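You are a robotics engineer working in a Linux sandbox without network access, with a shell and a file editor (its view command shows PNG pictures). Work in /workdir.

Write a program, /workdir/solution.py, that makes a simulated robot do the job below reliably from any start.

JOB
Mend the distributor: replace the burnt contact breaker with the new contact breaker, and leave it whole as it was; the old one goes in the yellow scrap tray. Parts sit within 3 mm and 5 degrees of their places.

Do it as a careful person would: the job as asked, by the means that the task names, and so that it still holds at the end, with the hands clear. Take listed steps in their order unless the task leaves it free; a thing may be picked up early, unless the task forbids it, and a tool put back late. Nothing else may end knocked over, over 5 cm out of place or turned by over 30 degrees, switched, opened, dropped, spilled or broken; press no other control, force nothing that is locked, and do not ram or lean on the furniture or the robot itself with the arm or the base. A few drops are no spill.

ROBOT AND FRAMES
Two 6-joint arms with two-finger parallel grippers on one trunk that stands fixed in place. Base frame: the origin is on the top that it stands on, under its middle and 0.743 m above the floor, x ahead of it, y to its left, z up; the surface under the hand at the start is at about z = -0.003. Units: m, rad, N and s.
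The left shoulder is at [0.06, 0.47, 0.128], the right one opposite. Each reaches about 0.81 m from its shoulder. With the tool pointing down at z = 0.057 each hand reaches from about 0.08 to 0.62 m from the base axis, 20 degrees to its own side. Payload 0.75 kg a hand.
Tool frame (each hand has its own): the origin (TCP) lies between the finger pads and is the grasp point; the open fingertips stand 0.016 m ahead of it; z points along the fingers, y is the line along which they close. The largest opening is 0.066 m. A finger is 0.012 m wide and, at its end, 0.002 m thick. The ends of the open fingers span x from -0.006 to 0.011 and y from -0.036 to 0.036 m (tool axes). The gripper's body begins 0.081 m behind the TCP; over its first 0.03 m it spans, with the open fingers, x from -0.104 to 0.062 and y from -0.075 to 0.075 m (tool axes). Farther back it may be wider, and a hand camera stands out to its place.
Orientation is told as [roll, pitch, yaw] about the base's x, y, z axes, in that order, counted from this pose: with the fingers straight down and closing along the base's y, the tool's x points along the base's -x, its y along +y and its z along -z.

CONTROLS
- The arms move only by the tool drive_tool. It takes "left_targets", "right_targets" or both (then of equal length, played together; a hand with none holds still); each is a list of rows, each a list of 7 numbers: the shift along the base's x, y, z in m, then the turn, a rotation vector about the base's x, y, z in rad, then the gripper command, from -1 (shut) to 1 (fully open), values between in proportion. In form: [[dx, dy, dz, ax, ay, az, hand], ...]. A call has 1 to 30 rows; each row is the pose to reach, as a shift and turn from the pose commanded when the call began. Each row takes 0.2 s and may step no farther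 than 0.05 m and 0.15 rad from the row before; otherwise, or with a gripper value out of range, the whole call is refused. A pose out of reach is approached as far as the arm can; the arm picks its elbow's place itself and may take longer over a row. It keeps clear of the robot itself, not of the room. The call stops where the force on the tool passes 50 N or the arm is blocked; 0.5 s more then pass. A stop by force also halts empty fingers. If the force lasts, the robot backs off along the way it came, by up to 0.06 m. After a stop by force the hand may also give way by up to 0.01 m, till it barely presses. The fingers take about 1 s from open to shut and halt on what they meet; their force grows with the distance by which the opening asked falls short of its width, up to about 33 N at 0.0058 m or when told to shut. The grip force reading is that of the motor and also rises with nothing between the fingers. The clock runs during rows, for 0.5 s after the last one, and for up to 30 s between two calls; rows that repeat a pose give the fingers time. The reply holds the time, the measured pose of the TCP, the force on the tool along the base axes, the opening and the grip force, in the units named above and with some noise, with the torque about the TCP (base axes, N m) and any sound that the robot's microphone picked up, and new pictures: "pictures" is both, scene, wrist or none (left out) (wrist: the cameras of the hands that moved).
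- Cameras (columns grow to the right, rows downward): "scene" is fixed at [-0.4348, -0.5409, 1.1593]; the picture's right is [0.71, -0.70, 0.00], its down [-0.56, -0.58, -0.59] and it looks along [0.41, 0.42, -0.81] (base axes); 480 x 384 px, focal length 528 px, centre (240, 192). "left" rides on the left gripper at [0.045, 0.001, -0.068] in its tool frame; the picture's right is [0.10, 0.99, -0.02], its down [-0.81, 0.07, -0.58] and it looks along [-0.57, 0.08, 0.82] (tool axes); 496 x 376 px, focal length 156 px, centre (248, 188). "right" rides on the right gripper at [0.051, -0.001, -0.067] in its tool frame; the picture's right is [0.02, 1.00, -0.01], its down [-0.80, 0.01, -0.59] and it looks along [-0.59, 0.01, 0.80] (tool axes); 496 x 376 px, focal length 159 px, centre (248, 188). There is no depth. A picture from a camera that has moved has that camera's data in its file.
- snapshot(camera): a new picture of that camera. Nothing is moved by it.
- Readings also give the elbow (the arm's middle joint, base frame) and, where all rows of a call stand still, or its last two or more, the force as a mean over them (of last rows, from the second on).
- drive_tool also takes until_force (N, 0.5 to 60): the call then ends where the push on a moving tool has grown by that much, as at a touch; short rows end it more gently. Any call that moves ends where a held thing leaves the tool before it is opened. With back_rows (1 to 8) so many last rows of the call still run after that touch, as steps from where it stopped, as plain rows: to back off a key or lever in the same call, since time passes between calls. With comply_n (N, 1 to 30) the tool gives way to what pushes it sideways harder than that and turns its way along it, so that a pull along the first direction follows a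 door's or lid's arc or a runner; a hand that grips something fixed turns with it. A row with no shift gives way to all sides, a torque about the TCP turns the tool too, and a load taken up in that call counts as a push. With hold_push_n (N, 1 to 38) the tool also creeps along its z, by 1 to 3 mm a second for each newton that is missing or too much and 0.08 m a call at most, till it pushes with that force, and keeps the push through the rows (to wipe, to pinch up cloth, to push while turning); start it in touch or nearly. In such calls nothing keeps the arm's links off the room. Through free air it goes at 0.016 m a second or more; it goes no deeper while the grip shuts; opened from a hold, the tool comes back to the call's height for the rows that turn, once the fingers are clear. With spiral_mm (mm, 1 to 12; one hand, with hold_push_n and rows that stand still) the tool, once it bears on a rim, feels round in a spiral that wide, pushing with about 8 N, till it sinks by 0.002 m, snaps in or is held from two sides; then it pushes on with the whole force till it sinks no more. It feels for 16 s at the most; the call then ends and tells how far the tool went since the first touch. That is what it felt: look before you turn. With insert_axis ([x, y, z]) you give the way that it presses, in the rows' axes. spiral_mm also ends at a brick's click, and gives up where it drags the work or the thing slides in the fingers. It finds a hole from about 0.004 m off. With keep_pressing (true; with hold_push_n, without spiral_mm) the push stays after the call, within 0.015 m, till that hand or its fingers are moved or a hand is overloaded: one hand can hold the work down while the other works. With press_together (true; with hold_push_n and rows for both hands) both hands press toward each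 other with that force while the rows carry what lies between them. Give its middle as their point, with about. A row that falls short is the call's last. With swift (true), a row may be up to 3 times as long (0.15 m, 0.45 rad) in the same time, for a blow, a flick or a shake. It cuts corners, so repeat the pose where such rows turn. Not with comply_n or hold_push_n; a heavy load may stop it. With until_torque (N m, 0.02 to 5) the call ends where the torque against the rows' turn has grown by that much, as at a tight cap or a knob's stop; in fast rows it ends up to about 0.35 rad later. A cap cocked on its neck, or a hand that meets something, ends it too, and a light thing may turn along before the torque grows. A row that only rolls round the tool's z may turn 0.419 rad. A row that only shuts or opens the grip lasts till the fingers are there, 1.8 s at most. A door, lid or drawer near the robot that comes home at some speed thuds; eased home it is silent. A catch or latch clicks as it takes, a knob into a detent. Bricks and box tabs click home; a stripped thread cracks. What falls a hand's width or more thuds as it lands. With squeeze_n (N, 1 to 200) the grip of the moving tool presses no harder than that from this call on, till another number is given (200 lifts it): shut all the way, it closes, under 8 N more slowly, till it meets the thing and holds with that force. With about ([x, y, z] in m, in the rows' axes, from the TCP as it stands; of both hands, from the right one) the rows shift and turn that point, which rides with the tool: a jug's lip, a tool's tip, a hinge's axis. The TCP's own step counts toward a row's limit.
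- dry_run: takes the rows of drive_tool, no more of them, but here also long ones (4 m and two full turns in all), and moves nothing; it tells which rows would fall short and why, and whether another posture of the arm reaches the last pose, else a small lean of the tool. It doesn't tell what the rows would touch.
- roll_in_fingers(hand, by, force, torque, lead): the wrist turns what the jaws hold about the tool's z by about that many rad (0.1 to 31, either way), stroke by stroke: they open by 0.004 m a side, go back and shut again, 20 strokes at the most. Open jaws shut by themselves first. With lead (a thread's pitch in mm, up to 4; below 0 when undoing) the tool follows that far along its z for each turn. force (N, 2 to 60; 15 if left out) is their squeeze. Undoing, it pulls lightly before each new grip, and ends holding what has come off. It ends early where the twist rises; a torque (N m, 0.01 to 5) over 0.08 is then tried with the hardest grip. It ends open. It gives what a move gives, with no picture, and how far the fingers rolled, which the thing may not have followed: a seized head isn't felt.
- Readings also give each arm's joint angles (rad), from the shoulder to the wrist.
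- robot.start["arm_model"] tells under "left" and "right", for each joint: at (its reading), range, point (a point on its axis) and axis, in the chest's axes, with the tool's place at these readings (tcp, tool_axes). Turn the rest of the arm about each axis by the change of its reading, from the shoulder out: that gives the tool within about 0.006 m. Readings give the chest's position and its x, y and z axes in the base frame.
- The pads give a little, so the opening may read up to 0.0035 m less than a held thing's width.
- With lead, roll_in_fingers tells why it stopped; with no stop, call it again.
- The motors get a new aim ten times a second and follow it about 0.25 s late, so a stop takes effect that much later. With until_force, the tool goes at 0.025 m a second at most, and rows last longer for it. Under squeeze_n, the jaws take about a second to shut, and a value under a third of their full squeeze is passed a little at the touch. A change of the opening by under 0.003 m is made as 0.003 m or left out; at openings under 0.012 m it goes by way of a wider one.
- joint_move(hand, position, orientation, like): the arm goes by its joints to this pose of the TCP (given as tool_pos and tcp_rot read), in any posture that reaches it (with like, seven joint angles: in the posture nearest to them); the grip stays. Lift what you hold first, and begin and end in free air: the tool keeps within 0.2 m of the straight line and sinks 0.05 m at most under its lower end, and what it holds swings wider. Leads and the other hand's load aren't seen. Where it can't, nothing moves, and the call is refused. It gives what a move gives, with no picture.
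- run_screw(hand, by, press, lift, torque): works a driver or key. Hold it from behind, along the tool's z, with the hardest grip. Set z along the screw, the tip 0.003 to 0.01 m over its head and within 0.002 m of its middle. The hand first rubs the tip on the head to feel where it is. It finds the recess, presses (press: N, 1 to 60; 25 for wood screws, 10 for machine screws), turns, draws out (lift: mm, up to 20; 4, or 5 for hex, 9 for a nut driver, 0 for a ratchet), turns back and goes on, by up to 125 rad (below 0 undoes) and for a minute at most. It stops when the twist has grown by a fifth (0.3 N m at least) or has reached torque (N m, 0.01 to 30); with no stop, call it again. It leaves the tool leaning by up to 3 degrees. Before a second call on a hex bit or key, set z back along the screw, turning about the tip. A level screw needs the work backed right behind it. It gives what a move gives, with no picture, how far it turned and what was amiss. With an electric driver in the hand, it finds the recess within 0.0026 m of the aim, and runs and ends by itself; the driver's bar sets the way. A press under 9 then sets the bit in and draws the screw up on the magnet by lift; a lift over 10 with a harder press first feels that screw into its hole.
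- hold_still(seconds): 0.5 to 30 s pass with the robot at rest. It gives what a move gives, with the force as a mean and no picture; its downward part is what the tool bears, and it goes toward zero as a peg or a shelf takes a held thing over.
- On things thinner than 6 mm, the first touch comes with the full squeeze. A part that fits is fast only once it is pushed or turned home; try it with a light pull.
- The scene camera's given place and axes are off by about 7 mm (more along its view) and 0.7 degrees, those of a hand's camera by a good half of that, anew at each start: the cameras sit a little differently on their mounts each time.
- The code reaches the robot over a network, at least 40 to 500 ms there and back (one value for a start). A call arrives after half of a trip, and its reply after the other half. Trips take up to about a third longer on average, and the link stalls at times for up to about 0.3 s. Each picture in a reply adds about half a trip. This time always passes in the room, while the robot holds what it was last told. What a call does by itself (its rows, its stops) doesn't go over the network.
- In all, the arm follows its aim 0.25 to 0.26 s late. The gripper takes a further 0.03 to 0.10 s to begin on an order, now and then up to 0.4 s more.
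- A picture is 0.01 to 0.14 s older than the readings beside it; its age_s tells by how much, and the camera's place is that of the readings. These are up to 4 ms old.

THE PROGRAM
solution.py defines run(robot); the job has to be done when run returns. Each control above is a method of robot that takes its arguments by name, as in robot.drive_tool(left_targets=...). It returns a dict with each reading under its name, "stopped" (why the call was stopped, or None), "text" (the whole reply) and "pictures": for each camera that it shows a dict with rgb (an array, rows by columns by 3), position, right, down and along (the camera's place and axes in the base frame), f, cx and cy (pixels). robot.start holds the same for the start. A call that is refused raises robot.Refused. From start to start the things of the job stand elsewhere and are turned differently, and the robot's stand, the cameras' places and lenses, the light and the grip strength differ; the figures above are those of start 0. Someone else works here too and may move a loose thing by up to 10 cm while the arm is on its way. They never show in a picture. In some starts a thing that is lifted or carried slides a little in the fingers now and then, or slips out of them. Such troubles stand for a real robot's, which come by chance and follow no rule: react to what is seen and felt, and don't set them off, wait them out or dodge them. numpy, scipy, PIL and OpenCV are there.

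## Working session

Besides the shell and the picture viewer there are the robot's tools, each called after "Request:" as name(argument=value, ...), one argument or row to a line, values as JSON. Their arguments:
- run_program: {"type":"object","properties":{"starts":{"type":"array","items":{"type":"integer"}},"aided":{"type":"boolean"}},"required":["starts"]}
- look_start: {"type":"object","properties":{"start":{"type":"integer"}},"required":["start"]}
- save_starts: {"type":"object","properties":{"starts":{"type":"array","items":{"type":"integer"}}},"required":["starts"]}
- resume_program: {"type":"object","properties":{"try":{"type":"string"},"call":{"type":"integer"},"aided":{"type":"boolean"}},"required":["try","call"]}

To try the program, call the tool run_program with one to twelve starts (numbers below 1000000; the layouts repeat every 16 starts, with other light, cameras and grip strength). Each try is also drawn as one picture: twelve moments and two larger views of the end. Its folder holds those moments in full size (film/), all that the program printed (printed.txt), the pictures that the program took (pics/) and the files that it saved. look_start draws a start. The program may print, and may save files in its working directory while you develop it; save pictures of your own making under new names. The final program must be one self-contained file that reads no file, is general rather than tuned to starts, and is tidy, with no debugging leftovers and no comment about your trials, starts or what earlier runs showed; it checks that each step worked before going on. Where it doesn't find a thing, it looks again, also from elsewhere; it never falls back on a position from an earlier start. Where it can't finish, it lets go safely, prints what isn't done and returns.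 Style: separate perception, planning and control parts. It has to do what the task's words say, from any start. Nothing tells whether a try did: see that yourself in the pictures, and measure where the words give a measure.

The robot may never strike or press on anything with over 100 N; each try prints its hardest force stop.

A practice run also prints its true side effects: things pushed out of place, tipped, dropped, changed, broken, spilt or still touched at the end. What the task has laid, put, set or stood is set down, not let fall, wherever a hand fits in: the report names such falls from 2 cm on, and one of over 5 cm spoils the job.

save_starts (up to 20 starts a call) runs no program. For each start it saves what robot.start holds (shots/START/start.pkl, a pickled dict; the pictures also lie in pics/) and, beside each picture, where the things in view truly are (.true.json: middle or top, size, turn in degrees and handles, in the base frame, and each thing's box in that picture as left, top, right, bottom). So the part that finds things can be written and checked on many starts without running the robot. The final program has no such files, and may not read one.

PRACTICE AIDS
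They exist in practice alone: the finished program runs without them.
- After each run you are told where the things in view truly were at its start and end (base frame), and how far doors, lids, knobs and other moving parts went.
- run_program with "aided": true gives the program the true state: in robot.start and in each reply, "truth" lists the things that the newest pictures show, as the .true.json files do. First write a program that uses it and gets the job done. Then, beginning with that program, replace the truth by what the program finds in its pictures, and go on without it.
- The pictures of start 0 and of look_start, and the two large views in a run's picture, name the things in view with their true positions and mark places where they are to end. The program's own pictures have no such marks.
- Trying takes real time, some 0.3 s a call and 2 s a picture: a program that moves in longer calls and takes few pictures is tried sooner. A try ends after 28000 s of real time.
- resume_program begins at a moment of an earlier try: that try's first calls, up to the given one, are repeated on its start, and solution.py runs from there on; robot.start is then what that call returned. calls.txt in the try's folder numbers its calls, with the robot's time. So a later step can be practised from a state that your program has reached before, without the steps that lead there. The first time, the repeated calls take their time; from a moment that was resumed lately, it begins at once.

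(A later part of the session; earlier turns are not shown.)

```bash
cd /workdir && ls && wc -l src/*.py
```

```text
__pycache__
an1.py
ba0.py
benches.pkl
build.py
caps.pkl
dev.py
ex.py
fake.py
lib0.py
pics
plot.py
prog.py
runs
shots
solution.py
src
start0
t1.py
t10.py
t11.py
t12.py
t13.py
t14.py
t15.py
t16.py
t17.py
t18.py
t2.py
t3.py
t4.py
t5.py
t6.py
t7.py
t8.py
t9.py
tile.py
view
vis.py
  127 src/00_head.py
   81 src/10_model.py
  261 src/15_shapes.py
  229 src/20_calib.py
  162 src/30_fit.py
  138 src/40_find.py
  121 src/45_bench.py
  240 src/50_plan.py
  143 src/60_control.py
  288 src/70_job.py
 1790 total
```

```bash
cd /workdir && cat src/00_head.py src/10_model.py src/15_shapes.py
```

```text
"""Replace the contact breaker of an ignition distributor.

The arms first calibrate themselves from their own pictures.  Cap, rotor arm and dust
shield are then taken off and parked, the burnt breaker is laid in the scrap tray, the
new one is set on its pins, and shield, rotor and cap go back on.

Parts of this file: geometry, robot model, perception, planning, control, job.
"""
import collections
import dataclasses
import functools
import itertools

import cv2
import numpy as np
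from scipy import ndimage
from scipy.linalg import block_diag
from scipy.spatial import ConvexHull
from scipy.spatial.transform import Rotation

MM = 0.001
DEG = np.pi / 180
UP = np.array([0.0, 0.0, 1.0])


class StepFailed(Exception):
    """A step of the job did not work out."""


class Setback(StepFailed):
    """Something went amiss that another attempt may put right."""


# ======================================================================================
# Geometry: poses are 4 x 4 matrices
# ======================================================================================

def rotation(vector):
    return Rotation.from_rotvec(vector).as_matrix()


def rotation_vector(matrix):
    return Rotation.from_matrix(matrix).as_rotvec()


def rot_y(angle):
    c, s = np.cos(angle), np.sin(angle)
    return np.array([[c, 0, s], [0, 1, 0], [-s, 0, c]])


def rot_z(angle):
    c, s = np.cos(angle), np.sin(angle)
    return np.array([[c, -s, 0], [s, c, 0], [0, 0, 1]])


def pose(position=(0, 0, 0), axes=np.eye(3)):
    frame = np.eye(4)
    frame[:3, :3], frame[:3, 3] = axes, position
    return frame


def inverse(frame):
    return pose(-frame[:3, :3].T @ frame[:3, 3], frame[:3, :3].T)


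def apply(frame, points):
    return np.asarray(points, float) @ frame[:3, :3].T + frame[:3, 3]


def shifted(frame, shift):
    return pose(frame[:3, 3] + shift, frame[:3, :3])


def at_height(frame, height):
    return shifted(frame, UP * (height - frame[2, 3]))


def difference(target, frame):
    """Shift and turn, in base axes, that take `frame` to `target`."""
    return np.r_[target[:3, 3] - frame[:3, 3], rotation_vector(target[:3, :3] @ frame[:3, :3].T)]


def distance(target, frame):
    return np.linalg.norm(target[:3, 3] - frame[:3, 3])


def direction(target, frame):
    return unit(target[:3, 3] - frame[:3, 3])


def displaced(frame, step):
    return pose(frame[:3, 3] + step[:3], rotation(step[3:6]) @ frame[:3, :3])


def wrap(angle, period=2 * np.pi):
    return (angle + period / 2) % period - period / 2


def unit(vectors):
    return vectors / np.maximum(np.linalg.norm(vectors, axis=-1, keepdims=True), 1e-12)


def heading(frame):
    """Turn of a frame about the vertical, read from its y axis."""
    return np.arctan2(-frame[0, 1], frame[1, 1])


def tilt(frame):
    return np.arccos(np.clip(frame[2, 2], -1, 1))


def pointing_down(position, yaw, lean=(0, 0, 0)):
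    """Tool pose with the fingers down, turned by `yaw` and then by the vector `lean`."""
    return pose(position, rotation(lean) @ rot_z(yaw) @ np.diag([-1.0, 1.0, -1.0]))


def level(angle):
    """The horizontal direction at this angle from the x axis."""
    return np.array([np.cos(angle), np.sin(angle), 0])


def cross_matrices(v):
    zero = np.zeros(len(v))
    return np.stack([zero, -v[:, 2], v[:, 1], v[:, 2], zero, -v[:, 0],
                     -v[:, 1], v[:, 0], zero], 1).reshape(-1, 3, 3)


# ======================================================================================
# Robot model
# ======================================================================================

class Kinematics:
    """One arm: waist, shoulder, elbow and a spherical wrist, with its calibration."""

    def __init__(self, start, hand):
        model = start["arm_model"][hand]
        real = [i for i, axis in enumerate(model["axis"]) if np.any(axis)]
        chest = UP * start["chest position"][2]
        points = np.array(model["point"])[real] + chest
        tool = pose(np.array(model["tcp"]) + chest, np.array(model["tool_axes"]).T)
        self.shoulder = points[1]
        self.lengths = np.linalg.norm(np.diff([*points[[1, 2, 4]], tool[:3, 3]], axis=0), axis=1)
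        joints = self.joints(tool)
        sense = np.sign(np.sum(self.jacobian(joints)[3:].T * np.array(model["axis"])[real], 1))
        room = (np.array(model["range"]) - np.array(model["at"])[:, None])[real]
        self.limits = np.sort(joints[:, None] + sense[:, None] * room, axis=1)
        picture = start["pictures"][hand]
        self.nominal_mount = inverse(read_tool(start, hand)) @ read_camera(picture)
        self.lens = picture["f"], np.array([picture["cx"], picture["cy"]]) - 0.5, np.array(picture["rgb"].shape[1::-1])
        self.errors = np.zeros(12)  # six encoder offsets, then the camera's shift and turn

    def chain(self, q):
        """Elbow, wrist centre, tool pose and joint axes."""
        waist = rot_z(q[0])
        forearm = waist @ rot_y(q[1] + q[2]) @ rot_z(q[3])
        tool = forearm @ rot_y(q[4]) @ rot_z(q[5])
        elbow = self.shoulder + self.lengths[0] * (waist @ rot_y(q[1]))[:, 2]
        wrist = elbow + self.lengths[1] * forearm[:, 2]
        axes = np.array([UP, waist[:, 1], waist[:, 1], forearm[:, 2], forearm[:, 1], tool[:, 2]])
        return elbow, wrist, pose(wrist + self.lengths[2] * tool[:, 2], tool), axes

    def tool(self, q):
        return self.chain(q)[2]

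    def jacobian(self, q):
        elbow, wrist, tool, axes = self.chain(q)
        pivots = np.array([self.shoulder, self.shoulder, elbow, wrist, wrist, wrist])
        return np.vstack([np.cross(axes, tool[:3, 3] - pivots).T, axes.T])

    def joints(self, tool):
        """Joint angles for a tool pose; the elbow is straight where it is too far away."""
        upper, fore, hand = self.lengths
        reach = tool[:3, 3] - hand * tool[:3, 2] - self.shoulder
        waist = np.arctan2(reach[1], reach[0])
        elbow = np.arccos(np.clip((reach @ reach - upper ** 2 - fore ** 2) / (2 * upper * fore), -1, 1))
        shoulder = (np.arctan2(np.hypot(*reach[:2]), reach[2])
                    - np.arctan2(fore * np.sin(elbow), upper + fore * np.cos(elbow)))
        w = (rot_z(waist) @ rot_y(shoulder + elbow)).T @ tool[:3, :3]
        return np.array([waist, shoulder, elbow, np.arctan2(w[1, 2], w[0, 2]),
                         np.arccos(np.clip(w[2, 2], -1, 1)), np.arctan2(w[2, 1], -w[2, 0])])

    @property
    def offsets(self):
        return self.errors[:6]

    def camera(self, read_joints, errors=None):
        """True pose of the hand's camera at these joint readings."""
        errors = self.errors if errors is None else errors
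        return self.tool(read_joints + errors[:6]) @ displaced(self.nominal_mount, errors[6:])

    def margin(self, tool):
        """How far (rad) the arm stays from its joint stops and singular postures."""
        q = self.joints(tool)
        read = q - self.offsets
        return min(np.min(read - self.limits[:, 0]), np.min(self.limits[:, 1] - read),
                   q[2] - 0.25, q[4] - 0.2, 1.5 - abs(q[3]))


def read_tool(reply, hand):
    axes = Rotation.from_euler("xyz", reply[hand + "_tcp_rot"]).as_matrix()
    return pose(reply[hand + "_tool_pos"], axes @ np.diag([-1.0, 1.0, -1.0]))


def read_camera(picture):
    axes = np.array([picture["right"], picture["down"], picture["along"]]).T
    return pose(picture["position"], Rotation.from_matrix(axes).as_matrix())


# ======================================================================================
# Shapes of the parts and of the fingers, in millimetres
# ======================================================================================

EDGE_SPACING = 1.0
FAR = 45 * MM
SKIN = 0.15  # rays may graze a solid this deeply without being hidden by it


def line_samples(a, b):
    """Points along a straight edge, with its direction."""
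    length = np.linalg.norm(b - a)
    samples = np.empty((int(length / EDGE_SPACING), 6))
    samples[:, :3] = a + np.outer((np.arange(len(samples)) + 0.5) / max(len(samples), 1), b - a)
    samples[:, 3:] = (b - a) / max(length, 1e-9)
    return samples


class Round:
    """An upright cylinder or cone, perhaps with a bore."""

    def __init__(self, paint, radius, low, high, at=(0, 0), top_radius=None, bore=0):
        self.paint, self.low, self.high, self.bore = paint, low, high, bore
        self.at = np.array(at, float)
        self.radii = radius, top_radius or radius
        self.flare = (self.radii[1] - radius) / (high - low)
        rims = [(self.radii[1], high), (bore, high)] + ([(radius, low)] if high - low > 1 else [])
        self.samples = np.vstack([self.rim(*rim) for rim in rims])

    def rim(self, radius, height):
        angle = np.linspace(0, 2 * np.pi, int(2 * np.pi * radius / EDGE_SPACING), endpoint=False)
        c, s = np.cos(angle), np.sin(angle)
        return np.c_[self.at + radius * np.c_[c, s], np.full(len(c), height), -s, c, 0 * c]

    def edges(self, eye):
        found = [self.samples]
        towards = eye[:2] - self.at
        cosine = (self.radii[0] + self.flare * (eye[2] - self.low)) / max(np.hypot(*towards), 1e-6)
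        for side in (-1, 1) if abs(cosine) < 1 else ():
            angle = np.arctan2(towards[1], towards[0]) + side * np.arccos(cosine)
            out = np.array([np.cos(angle), np.sin(angle)])
            found.append(line_samples(np.append(self.at + self.radii[0] * out, self.low),
                                      np.append(self.at + self.radii[1] * out, self.high)))
        return np.vstack(found)

    def _crossings(self, eye, rays, radius):
        start = eye[:2] - self.at
        a, b = np.sum(rays[:, :2] ** 2, 1) + 1e-12, rays[:, :2] @ start
        half = np.sqrt(np.maximum(b * b - a * (start @ start - radius ** 2), 0))
        return (-b - half) / a, (half - b) / a

    def entry(self, eye, rays):
        """Multiple of each ray at which it enters the solid; infinite where it misses."""
        near, far = self._crossings(eye, rays, min(self.radii) - SKIN)
        ends = (np.array([[self.low + SKIN], [self.high - SKIN]]) - eye[2]) / (rays[:, 2] + 1e-12)
        enter, leave = np.maximum(near, ends.min(0)), np.minimum(far, ends.max(0))
        if self.bore:
            near, far = self._crossings(eye, rays, self.bore + SKIN)
            enter = np.where((near < enter) & (enter < far), far, enter)
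        return np.where((enter < leave) & (leave > 0), enter, np.inf)

    def distance(self, points):
        radius = np.hypot(*(points[:, :2] - self.at).T)
        out = (radius - np.interp(points[:, 2], (self.low, self.high), self.radii)) / np.hypot(1, self.flare)
        out = np.maximum(out, self.bore - radius) if self.bore else out
        over = np.maximum(points[:, 2] - self.high, self.low - points[:, 2])
        return np.where((out > 0) & (over > 0), np.hypot(out, over), np.maximum(out, over))


class Loft:
    """A convex solid between two outlines with matching corners."""

    def __init__(self, paint, first, second):
        self.paint = paint
        first, second = np.array(first, float), np.array(second, float)
        self.planes = np.unique(ConvexHull(np.vstack([first, second])).equations.round(6), axis=0)
        pairs = [*zip(first, np.roll(first, 1, 0)), *zip(second, np.roll(second, 1, 0)), *zip(first, second)]
        self.samples = np.vstack([line_samples(a, b) for a, b in pairs])

    def edges(self, eye):
        return self.samples

    def entry(self, eye, rays):
        slope = rays @ self.planes[:, :3].T + 1e-12
        reach = -(self.planes[:, :3] @ eye + self.planes[:, 3] + SKIN) / slope
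        enter = np.where(slope < 0, reach, -np.inf).max(1)
        leave = np.where(slope > 0, reach, np.inf).min(1)
        return np.where((enter < leave) & (leave > 0), enter, np.inf)

    def distance(self, points):
        return (self.planes[:, :3] @ points.T + self.planes[:, 3:]).max(0)


def block(paint, x, y, z):
    corners = [(x[0], y[0]), (x[1], y[0]), (x[1], y[1]), (x[0], y[1])]
    return Loft(paint, *([(*corner, level) for corner in corners] for level in z))


class Thing:
    """Solids at a pose, with a size factor."""

    def __init__(self, solids, frame, scale=1.0):
        self.solids, self.frame, self.scale = solids, frame, scale

    @property
    def position(self):
        return self.frame[:3, 3]

    def at(self, frame):
        return Thing(self.solids, frame, self.scale)

    def to_world(self, points):
        return apply(self.frame, np.asarray(points, float) * self.scale * MM)

    def to_local(self, points):
        return apply(inverse(self.frame), points) / (self.scale * MM)

    def entries(self, eye, points):
        """For each solid, the share of the way from the eye to each point at which it is met."""
        eye = self.to_local(eye)
        rays = self.to_local(points) - eye
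        return np.array([solid.entry(eye, rays) for solid in self.solids])

    def gap(self, points):
        """Distance to the nearest of the points, or FAR if it is more than that."""
        local = self.to_local(points)
        local = local[np.all((local > self.bounds[0] - FAR / MM) & (local < self.bounds[1] + FAR / MM), 1)]
        if len(local) == 0:
            return FAR
        return min(FAR, *(solid.distance(local).min() * self.scale * MM for solid in self.solids))

    def outline(self):
        """Points along all edges, some millimetres apart."""
        return self.to_world(np.vstack([solid.samples[::3, :3] for solid in self.solids]))

    def bounds(self):
        """Lowest and highest coordinates, in the thing's own axes and units."""
        local = self.to_local(self.outline)
        return np.array([local.min(0), local.max(0)])

    def ball(self):
        """Centre and radius of a sphere round the thing."""
        centre = self.to_world(self.bounds.mean(0))
        return centre, np.linalg.norm(self.outline - centre, axis=1).max()

    @property
    def centre(self):
        return self.ball[0]

    def turned(self, turn, about=None):
        """The thing turned by a rotation vector about a point, by default its centre."""
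        about = self.centre if about is None else about
        return self.at(pose(about, rotation(turn)) @ shifted(self.frame, -about))

    def visible_edges(self, view, others=()):
        """Points on the edges that this view shows, and the edges' directions."""
        samples = np.vstack([solid.edges(self.to_local(view.eye)) for solid in self.solids])
        points, directions = self.to_world(samples[:, :3]), samples[:, 3:] @ self.frame[:3, :3].T
        shown = view.sees(points, (self, *others))
        return points[shown], directions[shown]

    def visible_surface(self, view, others=(), across=30):
        """Points spread evenly over what this view shows of the thing, and their paints."""
        centre, radius = self.ball
        along = unit(centre - view.eye)
        right = unit(np.cross(view.camera[:3, 1], along))
        steps = np.linspace(-1.1, 1.1, across) * radius
        aims = (centre + steps[:, None, None] * right + steps[:, None] * np.cross(along, right)).reshape(-1, 3)
        entries = self.entries(view.eye, aims)
        hit = np.isfinite(entries.min(0))
        points = view.eye + (aims[hit] - view.eye) * entries.min(0)[hit, None]
        paints = np.array([PAINTS.index(solid.paint) for solid in self.solids])[entries.argmin(0)[hit]]
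        shown = view.sees(points, others)
        return points[shown], paints[shown]


def breaker(tube, frame):
    return [Round(tube, 5.3, 0, 16.4, (-8, 0), bore=3.5), Round(frame, 4.4, 0, 16.4, (8, 0), bore=2.3),
            block(frame, (-3.5, 4.5), (-3.5, 3.5), (0, 16))]


PAINTS = ["red", "yellow", "black", "light"]
TOWERS = [((0, 0), 77.4)] + [((13.7 * a, 13.7 * b), 70.0) for a in (-1, 1) for b in (-1, 1)]
CAP = ([Round("red", 35.8, 0, 31.5), Round("red", 27.1, 31.5, 54.8)]
       + [Round("red", 5.9, 54.8, top - 0.8, at) for at, top in TOWERS]
       + [Round("yellow", 3.7, top - 0.8, top, at) for at, top in TOWERS])
ROTOR = [Round("black", 10.8, 0, 18.7), block("black", (8, 19.3), (-3.8, 3.8), (10.4, 18.7)),
         block("yellow", (-2.3, 22.1), (-2.7, 2.7), (18.7, 19.6))]
SHIELD = [Round("light", 27.5, 0, 21.3, bore=8.7)]
BREAKER = breaker("red", "light")
BURNT = breaker("black", "black")
BODY = [Round("light", 35.8, -6.2, -0.2), Round("light", 32.5, -0.2, 2.8), Round("light", 31.4, 6.6, 7, bore=28.6),
        Round("yellow", 28.6, 3.0, 3.4), Round("light", 7.3, 3.4, 28.2), Round("light", 5.5, 28.2, 39.1),
        Round("light", 5.5, 39.1, 40.5, top_radius=4.5)]
BODY_HEIGHT = 87.4  # from the bench up to the cap's seat
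STAND = [Round("light", 34, -20, -6.2), block("red", (-23, 23), (-23, 23), (-82, -20)),
         block("red", (-53, 53), (-42, 42), (-BODY_HEIGHT, -80))]
VACUUM_CAN = [Round("light", 6, 30, 48), Round("light", 6, 47, 53, top_radius=20.5), Round("light", 20.5, 53, 58),
              Round("light", 20.5, 58, 69, top_radius=4), Round("light", 2.5, 69, 81)]
TRAY_HEIGHT, TRAY_FLOOR, TRAY_WALL = 25, 4, 5


def stand_under(cap):
    """Foot and vacuum can of the distributor on which this cap sits."""
    can = cap.frame @ pose(-23 * cap.scale * MM * UP, rot_y(-np.pi / 2))
    return [Thing(STAND, cap.frame, cap.scale), Thing(VACUUM_CAN, can, cap.scale)]


def tray(length, width):
    x, y, z = np.array([-length, length]) / 2, np.array([-width, width]) / 2, (0, TRAY_HEIGHT)
    return ([block("yellow", x, y, (-1, 0))]
            + [block("yellow", (end, end - np.sign(end) * TRAY_WALL), y, z) for end in x]
            + [block("yellow", x, (end, end - np.sign(end) * TRAY_WALL), z) for end in y])


MAST_FOOT = [Round("light", 50, 0, 45)]


def robot_mounts(base):
    """The mast between the arms, and the arms' feet."""
    return [Thing([Round("black", 55, -12, 0), *MAST_FOOT, Round("black", 44, 45, 57), Round("black", 34, 57, 94)], base),
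            Thing([Round("light", 19, low, low + 25) for low in range(0, 300, 25)], base @ pose(0.09 * UP, rot_y(-18 * DEG))),
            *(Thing([block("black", (-45, 165), (-120, 120), (-20, 80))], base @ pose([0, y, 0])) for y in (-0.47, 0.47))]


FULL_OPENING = 0.066
FINGER_SEEN = [[(8.3, 15, 1.0), (-1.4, 15, 1.0), (-11.5, -56, 14), (25.3, -43, 11.5)],  # x, z, thickness
               [(25.3, -43, 11.5), (-11.5, -56, 14), (-11, -75, 30), (27, -75, 30), (34, -54, 24), (33, -49, 18)]]
FINGER_HULL = [[(9, 15.5, 2), (-3, 15.5, 2), (-24, -52, 25), (31, -52, 25)],
               [(31, -52, 25), (-24, -52, 25), (-24, -77, 25), (31, -77, 25)]]


def finger(outline, side, opening):
    inner = opening / MM / 2
    return Loft("black", [(x, side * inner, z) for x, z, _ in outline],
                [(x, side * (inner + thickness), z) for x, z, thickness in outline])


@functools.lru_cache
def fingers(opening):
    """The fingers as they look, in the tool's axes."""
    return Thing([finger(outline, side, opening) for outline in FINGER_SEEN for side in (-1, 1)], pose())


@functools.lru_cache
def jaws(opening):
    """The room that the fingers take, in the tool's axes."""
    return Thing([finger(outline, side, opening) for outline in FINGER_HULL for side in (-1, 1)], pose())


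PALM = [block("black", (-21, 21), (-75, 75), (-97, -77)), block("black", (-28, 28), (-28, 28), (-130, -97)),
        block("black", (-111, -28), (-24, 24), (-133, -97)), block("black", (36, 62), (-12, 12), (-90, -66)),
        Round("black", 40, -235, -130)]
FOREARM = [Round("black", 30, low, low + 30) for low in range(0, 300, 60)]
PAD_POINT = np.array([3.4, 0, 9]) * MM  # where the pads hold a thing, in the tool's axes
FINGERTIP = 15.5 * MM
```

```bash
cd /workdir && cat src/20_calib.py src/30_fit.py
```

```text
# ======================================================================================
# Perception: pictures and self-calibration
# ======================================================================================

class Camera:
    """A hand's camera at certain joint readings."""

    def __init__(self, kin, read_joints, opening):
        self.kin, self.read_joints, self.opening = kin, read_joints, opening
        self.focal, self.centre, self.size = kin.lens
        self.locate()

    def locate(self):
        """Take the camera's and the tool's pose from the present calibration."""
        self.camera = self.kin.camera(self.read_joints)
        self.tool = self.kin.tool(self.read_joints + self.kin.offsets)
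        self.eye = self.camera[:3, 3]
        self.fingers = fingers(self.opening).at(self.tool)

    def project(self, points):
        local = (np.asarray(points) - self.eye) @ self.camera[:3, :3]
        return local[..., :2] / np.maximum(local[..., 2:], 1e-3) * self.focal + self.centre

    def contains(self, points, border=4):
        pixels = self.project(points)
        ahead = (np.asarray(points) - self.eye) @ self.camera[:3, 2] > 0.01
        return ahead & np.all((pixels > border) & (pixels < self.size - 1 - border), -1)

    def sees(self, points, things):
        """Which points lie in the picture and behind none of the things."""
        shown = self.contains(points)
        for thing in things:
            centre, radius = thing.ball
            rays = points - self.eye
            share = np.clip(rays @ (centre - self.eye) / np.sum(rays ** 2, 1), 0, 1)
            near = shown & (np.linalg.norm(self.eye + share[:, None] * rays - centre, axis=1) < radius)
            if near.any():
                shown[near] = thing.entries(self.eye, points[near]).min(0) > 1
        return shown


class View(Camera):
    """A picture of a hand's camera."""

    def __init__(self, kin, picture, opening):
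        super().__init__(kin, kin.joints(read_camera(picture) @ inverse(kin.nominal_mount)), opening)
        self.rgb = np.ascontiguousarray(picture["rgb"], dtype=np.uint8)

    def mask(self, things):
        """Pixels in which these things show."""
        mask = np.zeros(self.rgb.shape[:2], np.uint8)
        for thing in things:
            for solid in thing.solids:
                points = thing.to_world(solid.samples[:, :3])
                points = points[(points - self.eye) @ self.camera[:3, 2] > 0.005]
                if len(points):
                    cv2.fillConvexPoly(mask, cv2.convexHull(np.int32(self.project(points).round())), 1)
        return mask > 0

    def sample(self, image, points, shifts):
        """Values of an image of this view where the points show, a row for each shift of them."""
        local, moved = np.float32((points - self.eye) @ self.camera[:3, :3]), np.float32(shifts @ self.camera[:3, :3])
        x, y, z = local.T[:, None] + moved.T[..., None]
        zoom, (column, row) = np.float32(self.focal) / np.maximum(z, 1e-3), np.float32(self.centre)
        return cv2.remap(image, x * zoom + column, y * zoom + row, cv2.INTER_LINEAR, borderMode=cv2.BORDER_REPLICATE)

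    def colours(self, pixels):
        """Interpolated colours at an array of rows by columns of pixel positions."""
        pixels = pixels.astype(np.float32)
        return cv2.remap(self.smooth, pixels[..., 0], pixels[..., 1], cv2.INTER_CUBIC,
                         borderMode=cv2.BORDER_REPLICATE)

    def smooth(self):
        return cv2.GaussianBlur(self.rgb.astype(np.float32), (0, 0), 0.6)

    def finger_mask(self):
        return self.mask([self.fingers])

    def edge_field(self):
        """Products xx, xy and yy of the unit normals of the picture's clear edges."""
        dx, dy = (cv2.Sobel(self.smooth, -1, *order, scale=1 / 8) for order in ((1, 0), (0, 1)))
        field = np.stack([(dx * dx).sum(2), (dx * dy).sum(2), (dy * dy).sum(2)], -1)
        power = field[..., 0] + field[..., 2]
        return cv2.GaussianBlur(field / (ndimage.maximum_filter(power, 5) + FAINT_EDGE ** 2)[..., None], (0, 0), 0.5)


class Calibrator:
    """Bundle adjustment of encoder offsets and camera mounts on natural features."""

    PRIOR = np.r_[np.array([0.7, 0.7, 0.7, 2.5, 2.5, 2.5]) * DEG, [4 * MM] * 3, [0.4 * DEG] * 3]
    JITTER = np.r_[[0.15 * MM] * 3, [0.02 * DEG] * 3]
    PIXEL_NOISE = 0.3

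    def __init__(self, kinematics):
        self.kinematics = list(kinematics)
        self.sift = cv2.SIFT_create(nfeatures=900, contrastThreshold=0.012, enable_precise_upscale=True)
        self.views, self.features, self.links = [], [], []
        self.cloud = np.zeros((0, 3))

    def add(self, view):
        """Match a new picture against all earlier ones."""
        grey = cv2.cvtColor(view.rgb, cv2.COLOR_RGB2GRAY)
        keys, descriptors = self.sift.detectAndCompute(grey, np.uint8(~ndimage.binary_dilation(view.finger_mask, iterations=12)))
        if len(keys) < 20:
            return
        spots = (np.array([key.pt for key in keys]) - view.centre) / view.focal
        descriptors = np.sqrt(descriptors / descriptors.sum(1, keepdims=True))
        for index, (old_spots, old_descriptors) in enumerate(self.features):
            new, old = self._match(descriptors, old_descriptors)
            if len(new) < 18:
                continue
            _, good = cv2.findEssentialMat(spots[new], old_spots[old], np.eye(3),
                                           cv2.RANSAC, 0.99, 0.8 / view.focal, 200)
            if good is not None and good.sum() >= 16:
                good = good.ravel() > 0
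                self.links += [((len(self.views), a), (index, b)) for a, b in zip(new[good], old[good])]
        self.views.append(view)
        self.features.append((spots, descriptors))

    @staticmethod
    def _match(first, second):
        likeness = first @ second.T
        rows, best = np.arange(len(first)), likeness.argmax(1)
        runner_up, winner = np.partition(likeness, -2, axis=1)[:, -2:].T
        clear = (likeness.argmax(0)[best] == rows) & (1 - winner < 0.6 * (1 - runner_up))
        return rows[clear], best[clear]

    def _tracks(self):
        """View index, point index and image position of every observation."""
        parent = {}

        def root(node):
            while parent.setdefault(node, node) != node:
                parent[node] = parent[parent[node]]
                node = parent[node]
            return node

        for a, b in self.links:
            parent[root(a)] = root(b)
        groups = {}
        for node in list(parent):
            groups.setdefault(root(node), []).append(node)
        tracks = [g for g in groups.values() if len(g) >= 3 and len({v for v, _ in g}) == len(g)]
        if len(tracks) < 40:
            raise StepFailed("too few features to calibrate the arms")
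        rows = np.array([(v, n, *self.features[v][0][k]) for n, g in enumerate(tracks) for v, k in g])
        return rows[:, 0].astype(int), rows[:, 1].astype(int), rows[:, 2:]

    @staticmethod
    def _triangulate(cameras, point, spots):
        rays = unit(np.einsum("nij,nj->ni", cameras[:, :3, :3], np.c_[spots, np.ones(len(spots))]))
        eyes = cameras[:, :3, 3]
        across = np.eye(3) - rays[:, :, None] * rays[:, None]
        a, b = np.zeros((point.max() + 1, 3, 3)), np.zeros((point.max() + 1, 3))
        np.add.at(a, point, across + 1e-4 * np.eye(3))
        np.add.at(b, point, np.einsum("nij,nj->ni", across, eyes) + 1e-4 * (eyes + rays))
        return np.linalg.solve(a, b[..., None])[..., 0]

    def _reduced_system(self, cameras, cloud, view, point, spots, softness):
        """Normal equations for the camera poses, with the points eliminated."""
        focal = np.array([v.focal for v in self.views])[view]
        axes, sight = cameras[view, :3, :3], cloud[point] - cameras[view, :3, 3]
        local = np.einsum("nji,nj->ni", axes, sight)
        depth = np.maximum(local[:, 2:], 0.01)
        residual = (local[:, :2] / depth - spots) * focal[:, None]
        miss = np.linalg.norm(residual, axis=1)
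        weight = (local[:, 2] > 0.02) / np.hypot(1, miss / softness) / self.PIXEL_NOISE
        lens = np.concatenate([np.eye(2) / depth[:, None], (-local[:, :2] / depth ** 2)[..., None]], 2)
        by_point = lens @ axes.transpose(0, 2, 1) * (focal * weight)[:, None, None]
        by_camera = np.concatenate([-by_point, by_point @ cross_matrices(sight)], 2)
        residual = residual * weight[:, None]
        n_views, n_points = len(cameras), len(cloud)
        cc, pp = np.zeros((n_views, 6, 6)), np.tile(10 * np.eye(3), (n_points, 1, 1))
        c_pull, p_pull = np.zeros((n_views, 6)), np.zeros((n_points, 3))
        np.add.at(cc, view, by_camera.transpose(0, 2, 1) @ by_camera)
        np.add.at(pp, point, by_point.transpose(0, 2, 1) @ by_point)
        np.add.at(c_pull, view, np.einsum("nij,ni->nj", by_camera, residual))
        np.add.at(p_pull, point, np.einsum("nij,ni->nj", by_point, residual))
        cp = np.zeros((n_views, 6, n_points, 3))
        cp[view, :, point, :] = by_camera.transpose(0, 2, 1) @ by_point
        cp, pp_inverse = cp.reshape(-1, n_points, 3), np.linalg.inv(pp)
        gain = np.einsum("anj,njk->ank", cp, pp_inverse).reshape(6 * n_views, -1)
        cp = cp.reshape(6 * n_views, -1)

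        def point_step(camera_step):
            return -np.einsum("nij,nj->ni", pp_inverse, p_pull + (camera_step @ cp).reshape(-1, 3))

        spread = np.sqrt(np.trace(pp_inverse, axis1=1, axis2=2))
        return block_diag(*cc) - gain @ cp.T, c_pull.ravel() - gain @ p_pull.ravel(), point_step, miss, spread

    def _sensitivity(self):
        """Change of every camera pose with the arms' errors and with its own reading noise."""
        by_errors = np.zeros((len(self.views), 6, len(self.kinematics), 12))
        for n, view in enumerate(self.views):
            for k, nudge in enumerate(1e-5 * np.eye(12)):
                nudged = view.kin.camera(view.read_joints, view.kin.errors + nudge)
                by_errors[n, :, self.kinematics.index(view.kin), k] = difference(nudged, view.camera) / 1e-5
        return np.hstack([by_errors.reshape(6 * len(self.views), -1), np.eye(6 * len(self.views))])

    def solve(self):
        """Update the arms' calibration and the cloud of well-measured points."""
        view, point, spots = self._tracks()
        jitter = np.zeros((len(self.views), 6))
        stiffness = np.r_[np.tile(self.PRIOR, len(self.kinematics)), np.tile(self.JITTER, len(self.views))] ** -2
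        for round_, softness in enumerate([12, 10, 8, 6, 4, 3, 2, 1.5, 1, 1, 0.7, 0.5, 0.5, 0.5, 0.5, 0.5]):
            cameras = np.array([displaced(v.camera, j) for v, j in zip(self.views, jitter)])
            if round_ in (0, 2, 4, 6, 9):
                cloud = self._triangulate(cameras[view], point, spots)
                chain = self._sensitivity()
            hessian, pull, point_step, miss, spread = self._reduced_system(
                cameras, cloud, view, point, spots, softness)
            state = np.r_[np.ravel([kin.errors for kin in self.kinematics]), jitter.ravel()]
            step = -np.linalg.solve(chain.T @ hessian @ chain + np.diag(stiffness),
                                    chain.T @ pull + stiffness * state)
            cloud = cloud + point_step(chain @ step)
            for n, kin in enumerate(self.kinematics):
                kin.errors = kin.errors + step[12 * n:12 * n + 12]
            jitter += step[12 * len(self.kinematics):].reshape(-1, 6)
            for v in self.views:
                v.locate()
        if np.median(miss) > 0.8:
            raise StepFailed("the calibration of the arms does not fit the pictures")
        share = np.bincount(point, miss < 1.0) / np.bincount(point)
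        self.cloud = cloud[(spread < 4 * MM) & (share > 0.75)]


# ======================================================================================
# Perception: fitting shapes to pictures
# ======================================================================================

FAINT_EDGE = 5.0  # colour change a pixel at which an edge counts half


def edge_normals(view, points, directions):
    """Pixels of edge points, the edges' normals there, and how long a piece each stands for."""
    pixels = view.project(points)
    along = view.project(points + MM * directions) - pixels
    return pixels, unit(along)[:, ::-1] * [1, -1], np.minimum(np.linalg.norm(along, axis=1) / 1.5, 1)


def edge_profiles(view, pixels, normals, offsets):
    """Contrast across each edge, at these offsets along its normal."""
    spots = pixels[:, None] + np.r_[offsets[0] - 0.5, offsets, offsets[-1] + 0.5][:, None] * normals[:, None]
    along = (normals[:, ::-1] * [0.7, -0.7])[:, None]
    colours = (view.colours(spots - along) + view.colours(spots + along)) / 2
    return np.linalg.norm(colours[:, 2:] - colours[:, :-2], axis=2)


def nearest_edges(view, pixels, normals, reach):
    """Distance to the likeliest edge along each normal, and how far it can be trusted."""
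    offsets = np.arange(-np.ceil(2 * reach + 2), np.ceil(2 * reach + 2) + 0.1, 0.5)
    contrast = edge_profiles(view, pixels, normals, offsets)
    before, here, after = contrast[:, :-2], contrast[:, 1:-1], contrast[:, 2:]
    place = offsets[1:-1] + 0.25 * (after - before) / np.maximum(2 * here - before - after, 1e-6)
    trust = ((here >= before) & (here > after)) * here ** 2 / (here ** 2 + FAINT_EDGE ** 2)
    trust = trust * (0.5 + 0.5 * here / (here + 5 * FAINT_EDGE)) / (1 + (place / reach) ** 2) ** 2
    trust *= (here / (ndimage.maximum_filter1d(here, 13, axis=1) + 1e-6)) ** 2  # halos of sharpened edges
    best = np.arange(len(pixels)), trust.argmax(1)
    return np.clip(place[best], offsets[0], offsets[-1]), trust[best]


def edge_sensitivity(view, points, normals):
    """Pixels by which each point moves along its normal for a metre along each base axis."""
    local = (points - view.eye) @ view.camera[:3, :3]
    in_camera = np.c_[normals, -np.sum(normals * local[:, :2], 1) / local[:, 2]]
    return in_camera * view.focal / local[:, 2:] @ view.camera[:3, :3].T


def fit_edges(thing, views, spread, others=(), reaches=(2, 1.5, 1, 1, 1), axes=np.eye(3)):
    """Move a thing until its edges lie on those of the pictures.

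    `spread` tells how far it may be off: shift and turn along `axes`, and relative size.
    Returns the thing and the share of its edges that were found.
    """
    prior, axes = thing, block_diag(axes, axes, 1)
    stiffness = axes @ np.diag(np.maximum(spread, 1e-7) ** -2.0) @ axes.T
    found = 0.0
    for reach in reaches:
        hessian = stiffness.copy()
        pull = stiffness @ np.r_[difference(prior.frame, thing.frame), np.log(prior.scale / thing.scale)]
        found, expected = 0.0, 1e-6
        for view in views:
            points, directions = thing.visible_edges(view, [*others, view.fingers])
            if len(points) == 0:
                continue
            pixels, normals, lengths = edge_normals(view, points, directions)
            offsets, trust = nearest_edges(view, pixels, normals, reach)
            by_shift, lever = edge_sensitivity(view, points, normals), points - thing.position
            rows = np.c_[by_shift, np.cross(lever, by_shift), np.sum(lever * by_shift, 1)]
            weighted = rows.T * trust * lengths / reach ** 2
            hessian, pull = hessian + weighted @ rows, pull + weighted @ offsets
            found, expected = found + trust @ lengths, expected + lengths.sum()
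        step = np.linalg.solve(hessian, pull)
        thing = Thing(thing.solids, displaced(thing.frame, step), thing.scale * np.exp(step[6]))
        found /= expected
    return thing, found


def leeway(side, height, lean, turn, size=0.0):
    """Spread for `fit_edges`, from millimetres and degrees."""
    return np.array([side * MM, side * MM, height * MM, lean * DEG, lean * DEG, turn * DEG, size])


def paint_scores(colours, backdrop):
    """How well colours suit each of the paints, from -1 to 1, against a backdrop's colour."""
    logs, backdrop = np.log(np.maximum(colours, 0) + 8), np.log(backdrop + 8)
    red, yellow = logs[..., 0] - logs[..., 1], logs[..., 1] - logs[..., 2]
    lighter = logs.mean(-1) - backdrop.mean()
    is_red = (red - 0.33) / 0.15
    is_yellow = (yellow - 0.3 - 3 * np.maximum(red - 0.3, 0)) / 0.15
    plain = 1 - np.maximum(is_red, is_yellow)
    return np.tanh(np.stack([np.minimum(is_red, 2 - is_yellow), is_yellow, np.minimum((-lighter - 0.4) / 0.3, plain),
                             np.minimum((lighter - 0.2) / 0.2, plain)], -1))


def look_up(image, pixels):
    pixels = pixels.astype(np.float32)
    return cv2.remap(image, pixels[..., 0], pixels[..., 1], cv2.INTER_LINEAR, borderMode=cv2.BORDER_REPLICATE)


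class Matcher:
    """Rates poses of a thing near one place by the paints and edges that the views show."""

    EDGE_WEIGHT = 4.0

    def __init__(self, near, views, others=()):
        self.views, self.others = views, list(others)
        self.paints = [self._paint_map(view, *near.ball) for view in views]

    @staticmethod
    def _paint_map(view, centre, radius):
        rows, columns = np.indices(view.finger_mask.shape)
        column, row = view.project(centre)
        away = np.hypot(rows - row, columns - column) / view.focal * np.linalg.norm(centre - view.eye) / radius
        around = (away > 0.8) & (away < 2.2) & ~view.finger_mask
        scores = paint_scores(view.smooth, np.median(view.smooth[around if around.any() else ~around], 0))
        scores[view.finger_mask, PAINTS.index("black")] = 0.5
        return scores.astype(np.float32)

    def rate(self, thing, shifts=np.zeros((1, 3)), with_edges=True):
        """Mean agreement of the paints and of the edges, for each shift of the thing."""
        paint, edge = np.zeros((2, len(shifts)))
        area = length = 1e-6
        for view, paint_map in zip(self.views, self.paints):
            points, paints = thing.visible_surface(view, [*self.others, view.fingers])
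            if len(points) == 0:
                continue
            scores = view.sample(paint_map, points, shifts)[:, np.arange(len(points)), paints]
            weights = np.bincount(paints)[paints] ** -0.5  # a small patch of another paint tells much
            paint, area = paint + scores @ weights, area + weights.sum()
            points, directions = thing.visible_edges(view, [*self.others, view.fingers]) if with_edges else ((), ())
            if len(points):
                _, normals, lengths = edge_normals(view, points, directions)
                weights = lengths[:, None] * normals[:, [0, 0, 1]] * normals[:, [0, 1, 1]] * [1, 2, 1]
                field = view.sample(view.edge_field, points, shifts)
                edge, length = edge + field.reshape(len(shifts), -1) @ np.float32(weights.ravel()), length + lengths.sum()
        return paint / area, edge / length

    def score(self, thing):
        paint, edge = self.rate(thing)
        return paint[0] + self.EDGE_WEIGHT * edge[0]

    def best(self, things, shifts, count=1, with_edges=True):
        """The likeliest of these poses, each under its best shift."""
        ranked = []
        for thing in things:
            paint, edge = self.rate(thing, shifts, with_edges)
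            scores = paint + self.EDGE_WEIGHT * edge
            ranked.append((scores.max(), thing.at(shifted(thing.frame, shifts[scores.argmax()]))))
        return [thing for _, thing in sorted(ranked, key=lambda entry: -entry[0])[:count]]


def lattice(step, *spans):
    """Shifts on a grid that reaches by the `spans` vectors to either side."""
    counts = [int(np.ceil(np.linalg.norm(span) / step)) for span in spans]
    return np.array(list(itertools.product(*(np.linspace(-1, 1, 2 * n + 1) for n in counts)))) @ np.array(spans)


def level_lattice(step, span):
    return lattice(step, [span, 0, 0], [0, span, 0])


def angles(step, span):
    """Angles to either side of zero, or all round if `span` is a half turn."""
    count = int(np.ceil(span / step - 1e-6))
    return np.linspace(-span, span, 2 * count + 1)[int(span >= np.pi):]
```

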